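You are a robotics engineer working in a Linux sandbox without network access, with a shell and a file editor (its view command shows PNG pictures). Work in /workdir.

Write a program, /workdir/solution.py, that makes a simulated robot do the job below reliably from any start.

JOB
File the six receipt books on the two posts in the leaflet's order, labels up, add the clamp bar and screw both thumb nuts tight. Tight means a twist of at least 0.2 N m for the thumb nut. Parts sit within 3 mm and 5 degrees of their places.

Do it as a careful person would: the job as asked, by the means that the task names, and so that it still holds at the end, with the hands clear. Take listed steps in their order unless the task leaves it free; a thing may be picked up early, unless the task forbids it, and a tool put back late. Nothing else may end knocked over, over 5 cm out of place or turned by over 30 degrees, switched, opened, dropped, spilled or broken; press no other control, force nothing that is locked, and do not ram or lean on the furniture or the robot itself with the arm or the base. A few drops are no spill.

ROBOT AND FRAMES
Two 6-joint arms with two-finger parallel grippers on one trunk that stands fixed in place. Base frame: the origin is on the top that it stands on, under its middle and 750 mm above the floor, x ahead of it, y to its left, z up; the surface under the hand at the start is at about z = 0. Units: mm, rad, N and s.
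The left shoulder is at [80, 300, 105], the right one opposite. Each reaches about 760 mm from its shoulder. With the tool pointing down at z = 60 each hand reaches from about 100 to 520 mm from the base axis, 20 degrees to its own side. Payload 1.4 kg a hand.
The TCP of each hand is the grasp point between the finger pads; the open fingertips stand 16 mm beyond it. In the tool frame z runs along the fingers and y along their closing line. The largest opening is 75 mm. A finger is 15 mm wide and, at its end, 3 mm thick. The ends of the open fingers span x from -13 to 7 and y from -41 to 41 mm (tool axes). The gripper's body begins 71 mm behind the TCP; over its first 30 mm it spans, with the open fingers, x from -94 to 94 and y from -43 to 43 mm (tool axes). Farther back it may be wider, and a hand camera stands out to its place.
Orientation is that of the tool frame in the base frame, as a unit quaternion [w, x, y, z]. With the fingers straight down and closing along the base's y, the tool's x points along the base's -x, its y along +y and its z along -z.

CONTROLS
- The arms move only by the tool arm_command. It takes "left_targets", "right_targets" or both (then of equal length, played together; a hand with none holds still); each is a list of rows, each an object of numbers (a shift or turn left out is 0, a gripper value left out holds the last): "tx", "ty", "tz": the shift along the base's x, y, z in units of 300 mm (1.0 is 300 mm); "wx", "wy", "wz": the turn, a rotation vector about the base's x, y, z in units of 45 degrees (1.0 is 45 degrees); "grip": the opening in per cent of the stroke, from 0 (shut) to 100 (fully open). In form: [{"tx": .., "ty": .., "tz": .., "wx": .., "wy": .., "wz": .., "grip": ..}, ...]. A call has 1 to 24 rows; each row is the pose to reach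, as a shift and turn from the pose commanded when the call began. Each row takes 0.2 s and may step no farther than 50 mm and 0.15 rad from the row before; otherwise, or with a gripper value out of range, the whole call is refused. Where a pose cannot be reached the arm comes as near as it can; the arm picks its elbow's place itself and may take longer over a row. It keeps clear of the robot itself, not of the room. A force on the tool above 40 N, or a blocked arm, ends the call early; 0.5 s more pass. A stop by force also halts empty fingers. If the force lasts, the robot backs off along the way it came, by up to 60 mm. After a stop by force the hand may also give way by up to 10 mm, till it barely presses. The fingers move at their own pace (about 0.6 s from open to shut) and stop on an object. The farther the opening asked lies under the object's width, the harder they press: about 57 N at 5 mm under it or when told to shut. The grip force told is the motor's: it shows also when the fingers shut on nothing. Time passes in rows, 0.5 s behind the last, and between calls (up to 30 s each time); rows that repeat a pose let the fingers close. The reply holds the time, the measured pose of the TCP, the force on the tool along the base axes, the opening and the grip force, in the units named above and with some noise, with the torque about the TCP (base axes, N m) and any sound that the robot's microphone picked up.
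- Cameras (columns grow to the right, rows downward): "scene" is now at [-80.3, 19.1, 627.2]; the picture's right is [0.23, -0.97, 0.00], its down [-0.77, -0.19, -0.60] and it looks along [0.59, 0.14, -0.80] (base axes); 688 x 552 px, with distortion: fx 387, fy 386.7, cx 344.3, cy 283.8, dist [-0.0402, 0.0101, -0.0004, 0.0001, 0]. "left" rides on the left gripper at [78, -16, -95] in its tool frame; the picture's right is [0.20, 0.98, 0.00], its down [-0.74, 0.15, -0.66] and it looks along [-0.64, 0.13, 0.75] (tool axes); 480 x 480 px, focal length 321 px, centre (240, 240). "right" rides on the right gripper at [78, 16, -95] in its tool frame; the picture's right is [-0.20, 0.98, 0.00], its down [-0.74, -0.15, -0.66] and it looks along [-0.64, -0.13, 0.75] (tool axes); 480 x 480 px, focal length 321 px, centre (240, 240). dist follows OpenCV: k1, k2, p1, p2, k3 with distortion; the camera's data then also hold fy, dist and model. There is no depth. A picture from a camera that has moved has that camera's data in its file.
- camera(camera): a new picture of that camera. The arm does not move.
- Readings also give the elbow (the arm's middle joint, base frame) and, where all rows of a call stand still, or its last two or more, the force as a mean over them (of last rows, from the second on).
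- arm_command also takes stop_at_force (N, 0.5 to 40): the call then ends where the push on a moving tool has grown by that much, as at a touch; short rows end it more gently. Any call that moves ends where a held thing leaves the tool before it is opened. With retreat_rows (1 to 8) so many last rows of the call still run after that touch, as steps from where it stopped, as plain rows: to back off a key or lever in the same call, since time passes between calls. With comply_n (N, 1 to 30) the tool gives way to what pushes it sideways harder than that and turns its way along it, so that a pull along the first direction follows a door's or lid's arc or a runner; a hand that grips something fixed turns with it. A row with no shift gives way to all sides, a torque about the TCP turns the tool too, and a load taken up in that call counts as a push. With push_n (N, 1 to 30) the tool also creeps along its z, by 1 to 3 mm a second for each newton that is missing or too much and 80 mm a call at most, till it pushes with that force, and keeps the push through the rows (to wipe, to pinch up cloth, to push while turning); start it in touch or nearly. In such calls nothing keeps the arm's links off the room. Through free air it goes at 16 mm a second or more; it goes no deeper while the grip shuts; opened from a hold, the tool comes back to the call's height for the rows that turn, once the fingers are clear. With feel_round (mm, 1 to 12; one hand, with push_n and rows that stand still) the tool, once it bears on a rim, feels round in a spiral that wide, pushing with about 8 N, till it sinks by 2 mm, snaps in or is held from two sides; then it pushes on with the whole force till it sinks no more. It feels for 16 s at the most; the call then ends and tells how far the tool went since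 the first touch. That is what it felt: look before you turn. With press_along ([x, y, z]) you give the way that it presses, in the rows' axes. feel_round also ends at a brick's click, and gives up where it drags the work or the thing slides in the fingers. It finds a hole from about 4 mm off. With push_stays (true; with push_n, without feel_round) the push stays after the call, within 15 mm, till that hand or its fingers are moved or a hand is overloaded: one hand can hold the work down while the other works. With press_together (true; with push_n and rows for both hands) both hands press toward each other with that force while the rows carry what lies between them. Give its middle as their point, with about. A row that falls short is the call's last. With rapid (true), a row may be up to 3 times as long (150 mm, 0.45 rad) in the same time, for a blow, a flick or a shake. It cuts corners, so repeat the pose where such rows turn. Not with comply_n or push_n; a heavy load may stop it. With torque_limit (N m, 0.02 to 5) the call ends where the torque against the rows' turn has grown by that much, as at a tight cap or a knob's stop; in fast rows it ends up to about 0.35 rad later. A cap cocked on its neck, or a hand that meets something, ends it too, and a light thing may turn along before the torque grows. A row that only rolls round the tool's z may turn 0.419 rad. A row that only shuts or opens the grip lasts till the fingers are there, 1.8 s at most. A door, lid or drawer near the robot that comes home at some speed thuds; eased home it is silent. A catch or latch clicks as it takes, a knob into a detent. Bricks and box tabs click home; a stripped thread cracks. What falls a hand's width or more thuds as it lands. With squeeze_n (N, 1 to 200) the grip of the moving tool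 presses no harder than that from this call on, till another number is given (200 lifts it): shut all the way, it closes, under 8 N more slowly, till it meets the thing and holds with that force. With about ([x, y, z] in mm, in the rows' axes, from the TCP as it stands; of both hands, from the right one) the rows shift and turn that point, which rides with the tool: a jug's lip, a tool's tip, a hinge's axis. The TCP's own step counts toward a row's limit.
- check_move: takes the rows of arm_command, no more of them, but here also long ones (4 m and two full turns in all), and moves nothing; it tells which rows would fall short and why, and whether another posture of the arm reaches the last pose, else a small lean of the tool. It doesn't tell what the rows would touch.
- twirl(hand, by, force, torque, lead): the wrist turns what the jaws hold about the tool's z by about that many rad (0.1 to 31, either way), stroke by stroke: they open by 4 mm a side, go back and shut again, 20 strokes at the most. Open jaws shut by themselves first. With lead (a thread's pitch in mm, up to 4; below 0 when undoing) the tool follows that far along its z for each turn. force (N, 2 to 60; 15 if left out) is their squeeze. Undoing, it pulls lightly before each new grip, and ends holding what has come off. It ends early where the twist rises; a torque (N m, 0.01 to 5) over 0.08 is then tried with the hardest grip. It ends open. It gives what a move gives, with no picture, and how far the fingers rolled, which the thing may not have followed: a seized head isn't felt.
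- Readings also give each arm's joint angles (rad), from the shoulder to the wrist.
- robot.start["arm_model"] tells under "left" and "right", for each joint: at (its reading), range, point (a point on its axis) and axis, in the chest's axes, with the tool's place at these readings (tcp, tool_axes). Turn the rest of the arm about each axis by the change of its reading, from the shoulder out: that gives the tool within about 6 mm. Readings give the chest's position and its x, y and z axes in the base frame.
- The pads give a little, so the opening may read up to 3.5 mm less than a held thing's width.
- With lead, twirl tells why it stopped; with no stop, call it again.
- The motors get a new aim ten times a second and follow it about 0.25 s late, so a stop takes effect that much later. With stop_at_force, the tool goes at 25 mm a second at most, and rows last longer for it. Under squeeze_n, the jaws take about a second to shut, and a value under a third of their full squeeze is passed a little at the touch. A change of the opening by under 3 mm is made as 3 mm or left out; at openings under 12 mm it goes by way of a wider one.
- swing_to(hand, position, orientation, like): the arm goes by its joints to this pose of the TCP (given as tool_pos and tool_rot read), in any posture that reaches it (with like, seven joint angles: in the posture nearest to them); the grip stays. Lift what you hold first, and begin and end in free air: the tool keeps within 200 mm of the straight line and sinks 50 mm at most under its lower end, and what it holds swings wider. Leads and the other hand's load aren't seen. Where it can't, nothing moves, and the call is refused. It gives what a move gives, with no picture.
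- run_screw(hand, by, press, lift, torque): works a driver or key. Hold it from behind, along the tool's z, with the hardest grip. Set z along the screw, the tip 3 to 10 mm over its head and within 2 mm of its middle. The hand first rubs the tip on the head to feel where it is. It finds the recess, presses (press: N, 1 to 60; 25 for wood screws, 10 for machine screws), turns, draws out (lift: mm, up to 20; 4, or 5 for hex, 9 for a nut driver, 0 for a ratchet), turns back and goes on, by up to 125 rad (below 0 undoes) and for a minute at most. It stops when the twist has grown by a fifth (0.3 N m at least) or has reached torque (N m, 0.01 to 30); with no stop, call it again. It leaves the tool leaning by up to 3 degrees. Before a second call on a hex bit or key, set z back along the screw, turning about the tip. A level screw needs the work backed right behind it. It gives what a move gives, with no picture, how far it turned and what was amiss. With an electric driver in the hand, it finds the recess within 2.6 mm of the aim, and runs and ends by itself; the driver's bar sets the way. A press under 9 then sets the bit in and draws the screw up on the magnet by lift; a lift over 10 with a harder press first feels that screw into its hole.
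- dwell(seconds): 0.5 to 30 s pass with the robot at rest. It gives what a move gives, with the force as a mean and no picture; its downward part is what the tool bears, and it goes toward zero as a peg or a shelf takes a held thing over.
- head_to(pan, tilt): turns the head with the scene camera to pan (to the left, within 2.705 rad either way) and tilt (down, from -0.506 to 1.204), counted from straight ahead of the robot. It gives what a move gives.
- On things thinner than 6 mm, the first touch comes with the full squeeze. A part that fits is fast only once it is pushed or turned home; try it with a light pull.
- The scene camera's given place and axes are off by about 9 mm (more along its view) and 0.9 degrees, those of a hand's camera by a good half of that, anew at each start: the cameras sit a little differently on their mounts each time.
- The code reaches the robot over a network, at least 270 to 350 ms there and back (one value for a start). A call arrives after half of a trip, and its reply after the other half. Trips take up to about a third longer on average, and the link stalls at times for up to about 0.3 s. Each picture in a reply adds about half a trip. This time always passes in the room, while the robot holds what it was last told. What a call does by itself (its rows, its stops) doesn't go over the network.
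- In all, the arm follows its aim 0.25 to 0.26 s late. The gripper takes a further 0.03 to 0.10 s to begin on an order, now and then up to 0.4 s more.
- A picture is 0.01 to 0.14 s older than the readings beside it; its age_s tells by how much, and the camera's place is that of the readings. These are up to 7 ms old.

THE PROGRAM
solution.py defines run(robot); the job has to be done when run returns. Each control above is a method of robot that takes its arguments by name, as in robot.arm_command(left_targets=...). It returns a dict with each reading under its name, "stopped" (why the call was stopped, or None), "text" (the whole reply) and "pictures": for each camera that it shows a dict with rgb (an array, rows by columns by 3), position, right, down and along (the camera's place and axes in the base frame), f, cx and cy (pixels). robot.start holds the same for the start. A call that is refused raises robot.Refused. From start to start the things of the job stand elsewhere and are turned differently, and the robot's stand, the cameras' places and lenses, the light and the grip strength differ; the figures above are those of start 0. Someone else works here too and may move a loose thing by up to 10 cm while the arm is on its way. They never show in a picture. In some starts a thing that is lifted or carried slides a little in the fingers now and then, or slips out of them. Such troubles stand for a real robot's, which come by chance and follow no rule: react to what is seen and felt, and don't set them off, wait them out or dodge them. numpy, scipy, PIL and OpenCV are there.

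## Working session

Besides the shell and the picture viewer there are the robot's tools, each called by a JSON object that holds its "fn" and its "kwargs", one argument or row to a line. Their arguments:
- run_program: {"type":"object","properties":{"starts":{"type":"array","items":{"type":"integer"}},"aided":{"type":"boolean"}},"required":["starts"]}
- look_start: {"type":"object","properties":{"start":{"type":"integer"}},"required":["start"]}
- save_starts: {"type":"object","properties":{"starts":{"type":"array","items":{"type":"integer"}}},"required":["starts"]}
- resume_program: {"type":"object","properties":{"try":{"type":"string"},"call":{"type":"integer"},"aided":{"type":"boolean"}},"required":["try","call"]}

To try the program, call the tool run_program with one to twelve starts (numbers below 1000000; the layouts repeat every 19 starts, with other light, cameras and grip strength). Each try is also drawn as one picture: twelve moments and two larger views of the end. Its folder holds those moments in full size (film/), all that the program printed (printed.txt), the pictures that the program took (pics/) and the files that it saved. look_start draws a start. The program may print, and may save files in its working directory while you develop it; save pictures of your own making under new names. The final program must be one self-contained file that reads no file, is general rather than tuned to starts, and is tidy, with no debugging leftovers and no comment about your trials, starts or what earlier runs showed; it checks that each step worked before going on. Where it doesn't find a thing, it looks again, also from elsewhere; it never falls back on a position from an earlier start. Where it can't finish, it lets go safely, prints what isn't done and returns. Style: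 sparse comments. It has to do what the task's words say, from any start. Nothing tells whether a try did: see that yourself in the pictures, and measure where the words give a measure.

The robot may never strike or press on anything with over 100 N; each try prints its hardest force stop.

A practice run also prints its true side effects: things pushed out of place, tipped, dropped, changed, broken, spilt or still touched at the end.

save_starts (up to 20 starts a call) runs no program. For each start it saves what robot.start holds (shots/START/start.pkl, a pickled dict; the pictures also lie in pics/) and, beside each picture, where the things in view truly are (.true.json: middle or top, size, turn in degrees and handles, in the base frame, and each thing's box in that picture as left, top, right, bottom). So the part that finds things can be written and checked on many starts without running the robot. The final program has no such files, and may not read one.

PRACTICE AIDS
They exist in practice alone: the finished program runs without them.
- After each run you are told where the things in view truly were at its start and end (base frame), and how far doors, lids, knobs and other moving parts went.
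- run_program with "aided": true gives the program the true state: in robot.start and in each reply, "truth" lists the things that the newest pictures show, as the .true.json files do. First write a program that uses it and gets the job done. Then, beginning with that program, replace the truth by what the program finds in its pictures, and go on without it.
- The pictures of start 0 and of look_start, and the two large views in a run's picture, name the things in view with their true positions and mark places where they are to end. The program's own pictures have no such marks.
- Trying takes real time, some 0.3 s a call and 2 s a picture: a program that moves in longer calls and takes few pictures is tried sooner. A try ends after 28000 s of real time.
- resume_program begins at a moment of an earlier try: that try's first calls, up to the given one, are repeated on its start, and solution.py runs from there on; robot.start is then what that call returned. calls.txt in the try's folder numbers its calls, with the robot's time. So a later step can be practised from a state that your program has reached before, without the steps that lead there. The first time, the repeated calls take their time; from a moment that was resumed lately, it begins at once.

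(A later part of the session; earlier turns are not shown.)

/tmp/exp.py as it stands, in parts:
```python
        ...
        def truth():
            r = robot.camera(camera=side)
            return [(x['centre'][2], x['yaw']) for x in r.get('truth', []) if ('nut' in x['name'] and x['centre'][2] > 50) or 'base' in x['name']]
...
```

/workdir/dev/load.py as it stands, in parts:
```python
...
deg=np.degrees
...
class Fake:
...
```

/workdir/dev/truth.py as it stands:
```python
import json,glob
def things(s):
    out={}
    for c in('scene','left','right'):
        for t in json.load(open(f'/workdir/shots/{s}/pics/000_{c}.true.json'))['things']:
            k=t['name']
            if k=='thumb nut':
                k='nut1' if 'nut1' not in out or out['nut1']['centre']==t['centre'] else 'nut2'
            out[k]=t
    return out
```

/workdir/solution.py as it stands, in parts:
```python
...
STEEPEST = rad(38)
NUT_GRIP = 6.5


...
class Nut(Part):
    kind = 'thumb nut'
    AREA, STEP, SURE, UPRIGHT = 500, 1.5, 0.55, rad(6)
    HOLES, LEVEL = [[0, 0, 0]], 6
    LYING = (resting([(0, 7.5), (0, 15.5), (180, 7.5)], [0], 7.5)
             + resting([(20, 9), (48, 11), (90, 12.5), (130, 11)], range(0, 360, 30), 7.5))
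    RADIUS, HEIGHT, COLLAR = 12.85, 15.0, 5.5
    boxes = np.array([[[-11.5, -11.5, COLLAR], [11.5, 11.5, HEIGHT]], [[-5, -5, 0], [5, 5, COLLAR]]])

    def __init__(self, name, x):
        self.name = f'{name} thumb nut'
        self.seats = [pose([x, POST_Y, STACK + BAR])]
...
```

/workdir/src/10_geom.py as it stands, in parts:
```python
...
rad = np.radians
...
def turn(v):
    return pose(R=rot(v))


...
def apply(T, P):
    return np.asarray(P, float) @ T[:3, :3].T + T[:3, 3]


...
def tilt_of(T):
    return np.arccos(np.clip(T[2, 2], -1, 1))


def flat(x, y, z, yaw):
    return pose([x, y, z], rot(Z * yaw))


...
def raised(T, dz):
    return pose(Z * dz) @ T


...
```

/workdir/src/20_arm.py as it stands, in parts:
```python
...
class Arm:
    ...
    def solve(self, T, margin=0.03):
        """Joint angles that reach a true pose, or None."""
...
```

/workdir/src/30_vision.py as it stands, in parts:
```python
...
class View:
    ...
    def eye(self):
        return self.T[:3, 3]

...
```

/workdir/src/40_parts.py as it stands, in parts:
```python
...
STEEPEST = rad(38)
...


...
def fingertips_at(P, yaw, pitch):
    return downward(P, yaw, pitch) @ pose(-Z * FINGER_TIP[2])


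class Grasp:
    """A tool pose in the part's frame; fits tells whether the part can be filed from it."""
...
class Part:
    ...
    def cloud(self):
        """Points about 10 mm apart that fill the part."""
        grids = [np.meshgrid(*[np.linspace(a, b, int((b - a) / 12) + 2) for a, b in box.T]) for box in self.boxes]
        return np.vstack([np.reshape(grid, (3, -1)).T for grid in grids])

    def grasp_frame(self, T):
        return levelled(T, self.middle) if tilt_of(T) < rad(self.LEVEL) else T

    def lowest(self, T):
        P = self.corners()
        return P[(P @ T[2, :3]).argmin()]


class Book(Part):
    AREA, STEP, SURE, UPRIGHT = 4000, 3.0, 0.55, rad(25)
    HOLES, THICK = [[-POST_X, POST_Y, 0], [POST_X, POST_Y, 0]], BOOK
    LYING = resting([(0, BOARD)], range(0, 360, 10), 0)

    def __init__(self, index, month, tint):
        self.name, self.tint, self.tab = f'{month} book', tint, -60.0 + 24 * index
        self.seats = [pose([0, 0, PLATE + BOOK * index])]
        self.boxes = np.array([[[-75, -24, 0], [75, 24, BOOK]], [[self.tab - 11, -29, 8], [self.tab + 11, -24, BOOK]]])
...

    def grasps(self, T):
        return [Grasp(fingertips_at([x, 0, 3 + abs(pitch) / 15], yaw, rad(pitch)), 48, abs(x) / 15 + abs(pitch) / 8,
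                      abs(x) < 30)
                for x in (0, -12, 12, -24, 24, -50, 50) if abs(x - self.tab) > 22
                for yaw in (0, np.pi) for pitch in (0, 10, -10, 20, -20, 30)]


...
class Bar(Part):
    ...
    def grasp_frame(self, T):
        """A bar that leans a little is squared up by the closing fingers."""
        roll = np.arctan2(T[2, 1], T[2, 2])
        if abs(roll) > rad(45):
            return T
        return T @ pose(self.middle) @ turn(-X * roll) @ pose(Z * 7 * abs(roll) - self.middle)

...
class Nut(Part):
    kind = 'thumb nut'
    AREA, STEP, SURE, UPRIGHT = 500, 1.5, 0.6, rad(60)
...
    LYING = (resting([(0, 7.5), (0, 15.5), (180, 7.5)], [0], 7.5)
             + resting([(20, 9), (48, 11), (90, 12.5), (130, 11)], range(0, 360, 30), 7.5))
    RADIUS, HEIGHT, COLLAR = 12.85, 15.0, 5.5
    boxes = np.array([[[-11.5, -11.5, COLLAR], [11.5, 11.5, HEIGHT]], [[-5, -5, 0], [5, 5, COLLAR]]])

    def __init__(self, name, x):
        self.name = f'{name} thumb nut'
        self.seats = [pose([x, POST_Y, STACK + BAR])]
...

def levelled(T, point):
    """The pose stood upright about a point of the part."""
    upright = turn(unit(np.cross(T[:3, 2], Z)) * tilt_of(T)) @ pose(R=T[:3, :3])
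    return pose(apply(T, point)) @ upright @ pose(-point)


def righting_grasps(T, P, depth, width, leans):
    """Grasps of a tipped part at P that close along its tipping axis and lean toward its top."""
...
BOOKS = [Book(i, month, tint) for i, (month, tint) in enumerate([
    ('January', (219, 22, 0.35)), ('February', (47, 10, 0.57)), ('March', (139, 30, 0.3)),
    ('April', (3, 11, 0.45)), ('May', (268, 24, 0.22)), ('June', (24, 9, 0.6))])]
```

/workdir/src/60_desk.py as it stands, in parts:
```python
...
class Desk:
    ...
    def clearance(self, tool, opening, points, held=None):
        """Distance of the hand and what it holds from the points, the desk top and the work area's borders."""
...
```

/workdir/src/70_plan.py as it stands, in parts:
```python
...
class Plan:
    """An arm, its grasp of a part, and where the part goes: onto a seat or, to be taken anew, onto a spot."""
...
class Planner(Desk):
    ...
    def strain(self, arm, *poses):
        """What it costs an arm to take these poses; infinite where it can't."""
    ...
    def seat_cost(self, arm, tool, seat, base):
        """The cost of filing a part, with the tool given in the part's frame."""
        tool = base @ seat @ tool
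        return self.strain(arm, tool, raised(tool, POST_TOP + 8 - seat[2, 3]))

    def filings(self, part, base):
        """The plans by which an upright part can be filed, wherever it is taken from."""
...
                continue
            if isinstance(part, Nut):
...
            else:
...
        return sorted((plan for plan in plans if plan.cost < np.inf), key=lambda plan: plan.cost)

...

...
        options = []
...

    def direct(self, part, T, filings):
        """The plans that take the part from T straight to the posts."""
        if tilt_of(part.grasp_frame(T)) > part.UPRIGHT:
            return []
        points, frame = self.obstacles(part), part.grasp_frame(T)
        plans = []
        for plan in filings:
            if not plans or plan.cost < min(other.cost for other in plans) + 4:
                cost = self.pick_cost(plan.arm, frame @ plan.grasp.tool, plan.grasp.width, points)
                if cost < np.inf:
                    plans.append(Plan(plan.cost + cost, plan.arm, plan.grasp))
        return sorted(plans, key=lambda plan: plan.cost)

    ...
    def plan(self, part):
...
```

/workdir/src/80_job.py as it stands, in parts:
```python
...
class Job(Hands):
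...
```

View /workdir/pics/a.png

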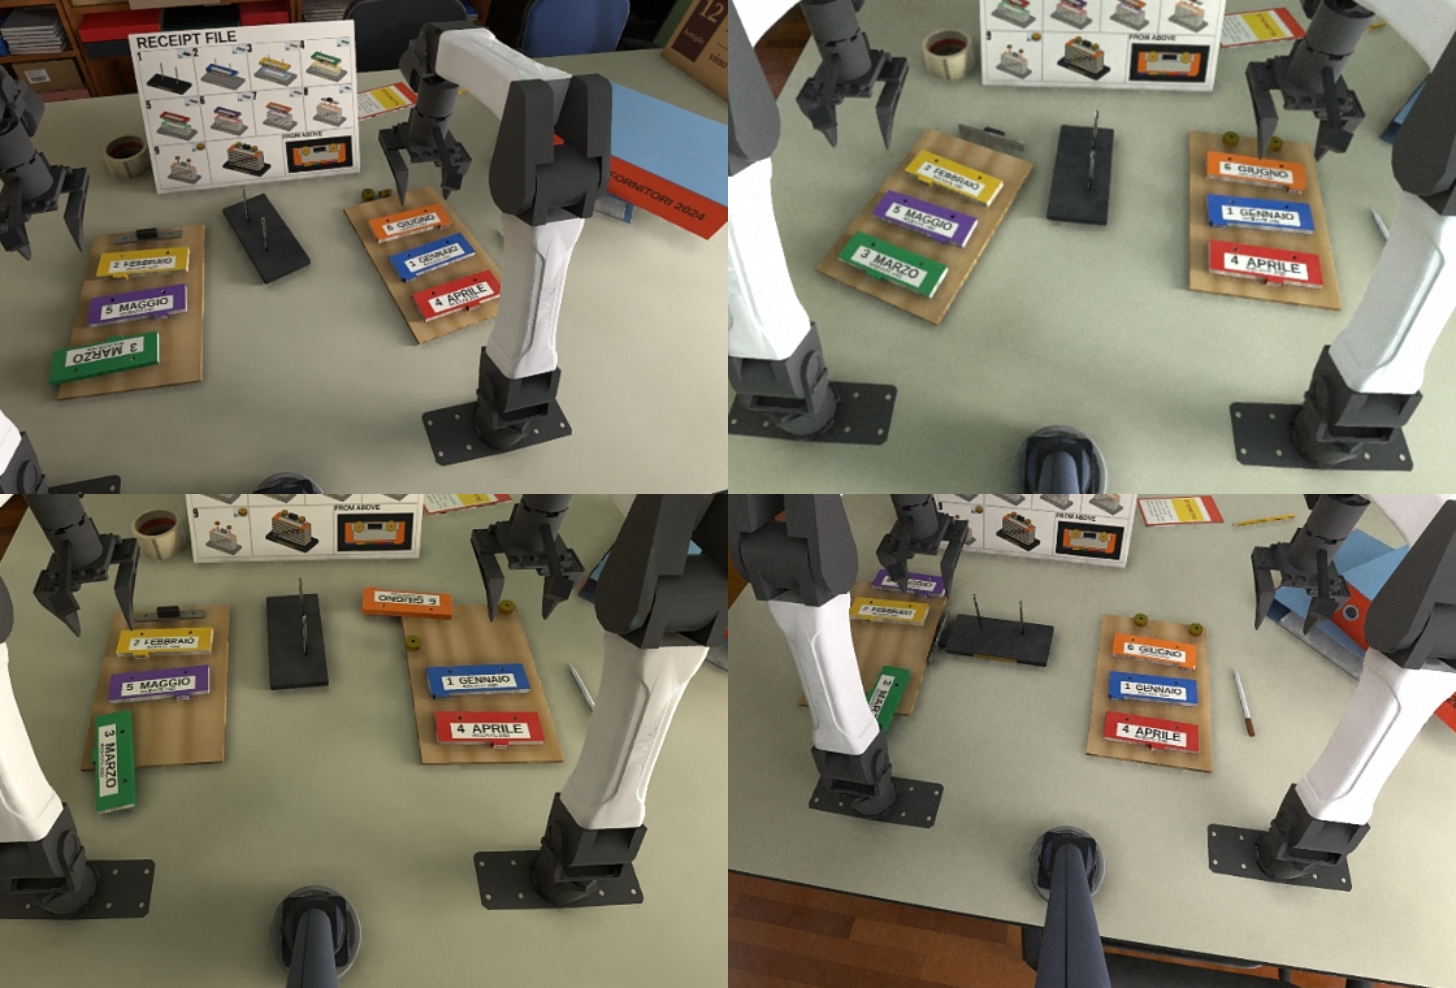

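```bash
cd /workdir && python3 - <<'E'
s=open('src/70_plan.py').read()
old=s[s.index("    def filings(self, part, base):"):s.index("    def direct(self, part, T, filings):")]
new='''    def filings(self, part, base):
        """The plans by which an upright part can be filed, wherever it is taken from."""
        plans, costs = [], {}
        for arm, grasp in itertools.product(self.arms, part.grasps(np.eye(4))):
            if not grasp.fits:
                continue
            if isinstance(part, Nut):
                key = arm, round(grasp.tool[2, 2], 2), grasp.tool[2, 0] > 0
                if key not in costs:
                    costs[key] = self.stroke(arm, grasp.tool, part, base, rad(45))[0]
                cost = costs[key]
            else:
                cost = min(self.seat_cost(arm, grasp.tool, seat, base) for seat in part.seats)
            plans.append(Plan(cost + grasp.cost, arm, grasp))
        return sorted((plan for plan in plans if plan.cost < np.inf), key=lambda plan: plan.cost)

    def stroke(self, arm, tool, nut, base, wanted):
        """Cost, first pose of the nut and angle of the best clockwise stroke with the tool so placed on the nut."""
        count, seat = 24, base @ nut.seats[0]
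        step, points = 2 * np.pi / count, apply(base, self.bar.cloud() + self.bar.seats[0][:3, 3])
        seats = [seat @ turn(-Z * step * i) for i in range(count)]
        costs = [self.strain(arm, raised(S @ tool, 20), S @ tool)
                 + max(0, 1 - self.clearance(S @ tool, NUT_OPENING, points)) for S in seats] * 2
        options = [(max(costs[i:i + n + 1]) + 4 * (wanted / step / n - 1), i, n)
                   for i in range(count) for n in range(3, round(wanted / step) + 1)]
        cost, i, n = min(options)
        return cost, seats[i], n * step

    def turning(self, nut, base):
        """Cost, arm, tool pose on the nut, the nut's first pose and the angle of the best strokes to screw it with."""
        options = []
        for arm, pitch in itertools.product(self.arms, (0, 15, 25, 35)):
            tool = nut.grasp(0, pitch).tool
            cost, start, angle = self.stroke(arm, tool, nut, base, np.pi)
            options.append((cost + pitch / 12, arm, tool, start, angle))
        return min(options, key=lambda option: option[0])

'''
s=s.replace(old,new)
open('src/70_plan.py','w').write(s)
s=open('src/40_parts.py').read()
old=s[s.index("    def grasps(self, T):\n        if tilt_of(T) < rad(6):"):s.index("def levelled(T, point):")]
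new='''    def grasp_frame(self, T):
        """A tipped nut's x is turned toward where it leans."""
        if tilt_of(T) < rad(self.LEVEL):
            return levelled(T, self.middle)
        return T @ turn(Z * np.arctan2(-T[2, 1], -T[2, 0]))

    def grasp(self, yaw, pitch):
        return Grasp(fingertips_at([0, 0, 6.5 + abs(pitch) / 20], rad(yaw), rad(pitch)), 25, abs(pitch) / 12)

    def grasps(self, T):
        if tilt_of(T) < rad(self.LEVEL):
            return [self.grasp(yaw, pitch) for yaw in range(0, 360, 20) for pitch in (0, 10, 20, 30, 36, -10)]
        return righting_grasps(T, apply(T, self.middle), 5, 25, range(-18, 39, 7))


'''
s=s.replace(old,new).replace("NUT_GRIP = 6.5\n","NUT_OPENING, THREAD_PITCH = 32.0, 0.7\n")
s=s.replace("1.5, 0.55, rad(6)\n    HOLES, LEVEL = [[0, 0, 0]], 6","1.5, 0.6, rad(60)\n    HOLES, LEVEL, POLISH = [[0, 0, 0]], 5, (30, 30, 6, 2, 2, 2)")
open('src/40_parts.py','w').write(s)
E
cat > /tmp/t.py <<'E'
exec(open('/workdir/dev/load.py').read()); exec(open('/workdir/dev/truth.py').read())
st=pickle.load(open('/workdir/shots/0/start.pkl','rb'))
job=Job(Fake(st))
for s in range(19):
    t=things(s)['post file base']
    for d in (0,25,45,70):
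        B=flat(t['centre'][0]-d,t['centre'][1],0,rad(t['yaw'])); t0=time.time()
        out=[]
        for nut in job.nuts:
            c,arm,tool,S,ang=job.turning(nut,B); f=job.filings(nut,B)
            out.append(f"{c:.1f} {arm.side[0]} p{deg(np.arccos(-tool[2,2])):.0f} {deg(ang):.0f} | ins {sorted({(p.arm.side[0],round(deg(np.arcsin(-p.grasp.tool[2,0])))) for p in f}) if len(f)<60 else len(f)//18} {f[0].cost if f else 99:.1f}")
        bk=[(lambda f:round(f[0].cost,1) if f else 99)(job.filings(p,B)) for p in (BOOKS[0],BOOKS[2],BOOKS[3],BOOKS[5],job.bar)]
        print(s,d,out,bk,round(time.time()-t0,1))
        if all(job.turning(n,B)[0]<9 for n in job.nuts): break
E
python3 /tmp/t.py
```

```text
0 0 ['1.9 l p0 180 | ins 9 0.8', '2.3 l p0 180 | ins 9 0.8'] [1.2, 2.0, 2.0, 1.2, 1.2] 2.2
1 0 ['3.2 l p0 180 | ins 8 1.2', '5.5 l p25 120 | ins 6 1.7'] [np.float64(1.9), np.float64(3.1), np.float64(2.5), np.float64(1.9), np.float64(2.2)] 1.9
2 0 ['4.2 l p15 180 | ins 7 1.6', '2.3 l p0 180 | ins 8 0.8'] [1.2, 2.0, 2.0, 1.2, np.float64(1.3)] 1.7
3 0 ['4.4 l p15 165 | ins 6 1.7', '2.4 l p0 180 | ins 8 0.8'] [1.2, 2.0, 2.0, 1.2, np.float64(1.3)] 1.7
4 0 ['5.3 l p15 135 | ins 8 1.7', '3.8 r p15 150 | ins 9 1.2'] [np.float64(1.9), np.float64(2.5), np.float64(3.0), np.float64(1.9), np.float64(2.4)] 2.0
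5 0 ['5.1 r p25 120 | ins 7 1.7', '3.4 r p0 180 | ins 8 1.1'] [np.float64(1.9), np.float64(2.5), np.float64(2.9), np.float64(1.9), np.float64(2.4)] 2.0
6 0 ['5.2 r p35 120 | ins 6 1.7', '7.8 l p35 105 | ins 4 3.0'] [np.float64(2.9), np.float64(4.5), 3.3, np.float64(2.9), np.float64(3.5)] 2.3
7 0 ['6.8 r p35 105 | ins 5 3.0', '5.3 r p25 105 | ins 7 1.7'] [np.float64(3.7), np.float64(4.2), 4.5, np.float64(3.7), np.float64(3.5)] 2.1
8 0 ['7.5 l p35 105 | ins 4 3.5', '5.9 l p35 120 | ins 6 1.7'] [3.8, np.float64(4.3), 4.5, 3.8, 3.8] 2.1
9 0 ['2.2 l p0 180 | ins 9 0.8', '3.0 l p0 180 | ins 8 1.1'] [1.2, 2.0, 2.0, 1.2, np.float64(1.3)] 2.0
10 0 ['5.0 r p15 135 | ins 7 1.7', '3.0 r p0 180 | ins 10 0.9'] [np.float64(1.8), np.float64(2.4), np.float64(2.9), np.float64(1.8), np.float64(1.9)] 1.8
11 0 ['3.4 l p0 180 | ins 6 1.2', '4.1 l p15 165 | ins 6 1.8'] [np.float64(1.6), np.float64(2.4), np.float64(2.3), np.float64(1.6), np.float64(2.0)] 1.1
12 0 ['3.2 l p0 180 | ins 7 0.9', '4.8 l p15 150 | ins 5 1.7'] [np.float64(2.1), np.float64(3.1), np.float64(2.7), np.float64(2.1), np.float64(2.2)] 1.6
13 0 ['5.8 r p35 135 | ins 6 2.5', '4.9 r p15 150 | ins 5 1.7'] [np.float64(2.8), np.float64(3.6), np.float64(3.7), np.float64(2.8), np.float64(3.6)] 1.7
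14 0 ['2.6 l p0 180 | ins 8 0.8', '4.7 l p15 150 | ins 5 1.7'] [np.float64(1.4), np.float64(2.4), 2.0, np.float64(1.4), np.float64(1.5)] 1.6
15 0 ['4.5 l p15 135 | ins 4 1.7', '3.0 l p0 180 | ins 7 0.9'] [np.float64(1.6), np.float64(2.3), np.float64(2.5), np.float64(1.6), np.float64(2.0)] 1.0
16 0 ['4.7 r p25 135 | ins 7 1.7', '4.0 r p15 150 | ins 7 1.7'] [np.float64(2.0), np.float64(2.7), np.float64(2.8), np.float64(2.0), np.float64(2.5)] 1.9
17 0 ['3.8 l p15 165 | ins 5 1.6', '2.5 l p0 180 | ins 8 0.8'] [np.float64(1.3), 2.0, np.float64(2.2), np.float64(1.3), np.float64(1.7)] 1.2
18 0 ['4.8 l p15 150 | ins 4 1.7', '2.6 l p0 180 | ins 6 0.9'] [np.float64(1.4), 2.0, np.float64(2.4), np.float64(1.4), np.float64(1.7)] 1.0
```

```bash
cd /workdir && cat > /tmp/t.py <<'E'
exec(open('/workdir/dev/load.py').read()); exec(open('/workdir/dev/truth.py').read())
st=pickle.load(open('/workdir/shots/0/start.pkl','rb'))
job=Job(Fake(st))
print(deg(job.arms[0].limits).T); print(job.arms[0].points, job.arms[0].axes, job.arms[0].tool)
t=things(8)['post file base']
for d in (0,-10,-20,-30,-40,-60):
    B=flat(t['centre'][0]-d,t['centre'][1],0,rad(t['yaw']))
    nut=job.nuts[0]; c,arm,tool,S,ang=job.turning(nut,B); f=job.filings(nut,B)
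    print(d,norm(S[:2,3]-arm.foot),c,deg(ang),sorted({(p.arm.side[0],round(deg(np.arcsin(-p.grasp.tool[2,0]))),round(float(p.cost),1)) for p in f}),[(lambda f:round(float(f[0].cost),1) if f else 99)(job.filings(p,B)) for p in (BOOKS[0],BOOKS[2],BOOKS[3],BOOKS[5],job.bar)])
    if d==0:
        for a in np.linspace(0,ang,8): print('   ',deg(arm.solve(S@turn(-Z*a)@tool)))
E
python3 /tmp/t.py
```

```text
[[-148.  -88.    2.  -88.    2. -118.]
 [ 173.  118.  175.   88.  178.  118.]]
[[ 60.  300.   64.2]
 [ 80.  299.8 105.1]
 [194.8 299.  342.9]
 [446.9 297.3 349.3]
 [484.7 297.  274.4]
 [444.4 297.1 240. ]] [[ 0.    0.   -1.  ]
 [ 0.01  1.    0.  ]
 [ 0.01  1.    0.  ]
 [ 0.01  1.    0.  ]
 [ 1.   -0.01 -0.02]
 [ 0.02  0.01  1.  ]] [[ -1.    -0.    -0.02 397.4 ]
 [ -0.     1.    -0.01 296.5 ]
 [  0.02  -0.    -1.   110.  ]
 [  0.     0.     0.     1.  ]]
0 515.3158411941876 7.527578351796903 105.0 [('l', 30, 3.5), ('l', 36, 4.0), ('r', 30, 4.5), ('r', 36, 4.0)] [3.8, 4.3, 4.5, 3.8, 3.8]
    [ 40.44  44.61  47.37  68.42 119.6   54.23]
    [ 39.08  36.89  61.32  54.71 113.06  37.46]
    [ 37.24  32.44  69.15  46.28 104.69  21.99]
    [35.07 30.32 72.84 42.18 95.19  7.46]
    [32.78 30.26 72.93 42.08 85.29 -6.74]
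    [ 30.6   32.27  69.45  45.97  75.75 -21.25]
    [ 28.74  36.58  61.86  54.17  67.31 -36.66]
    [ 27.34  44.08  48.35  67.56  60.66 -53.36]
-10 523.6487365004612 8.541223526156639 105.0 [('l', 30, 3.8), ('l', 36, 4.0), ('r', 30, 5.5), ('r', 36, 4.0)] [3.8, 4.5, 4.5, 3.8, 3.8]
-20 532.0390796655689 10.515258176028206 74.99999999999999 [('l', 30, 4.4), ('l', 36, 4.0), ('r', 36, 4.0)] [3.8, 4.5, 4.6, 3.8, 4.2]
-30 540.4841952770144 11.294975213100749 74.99999999999999 [('l', 30, 5.3), ('l', 36, 4.0), ('r', 36, 4.6)] [3.8, 4.5, 5.1, 3.8, 4.7]
-40 548.9815556073792 12.473206912441567 74.99999999999999 [('l', 36, 4.1), ('r', 36, 5.4)] [4.2, 4.5, 5.7, 4.2, 5.2]
-60 566.1235858916411 18.274510715657758 45.0 [('l', 36, 5.7)] [5.4, 5.5, 7.3, 5.4, 99]
```

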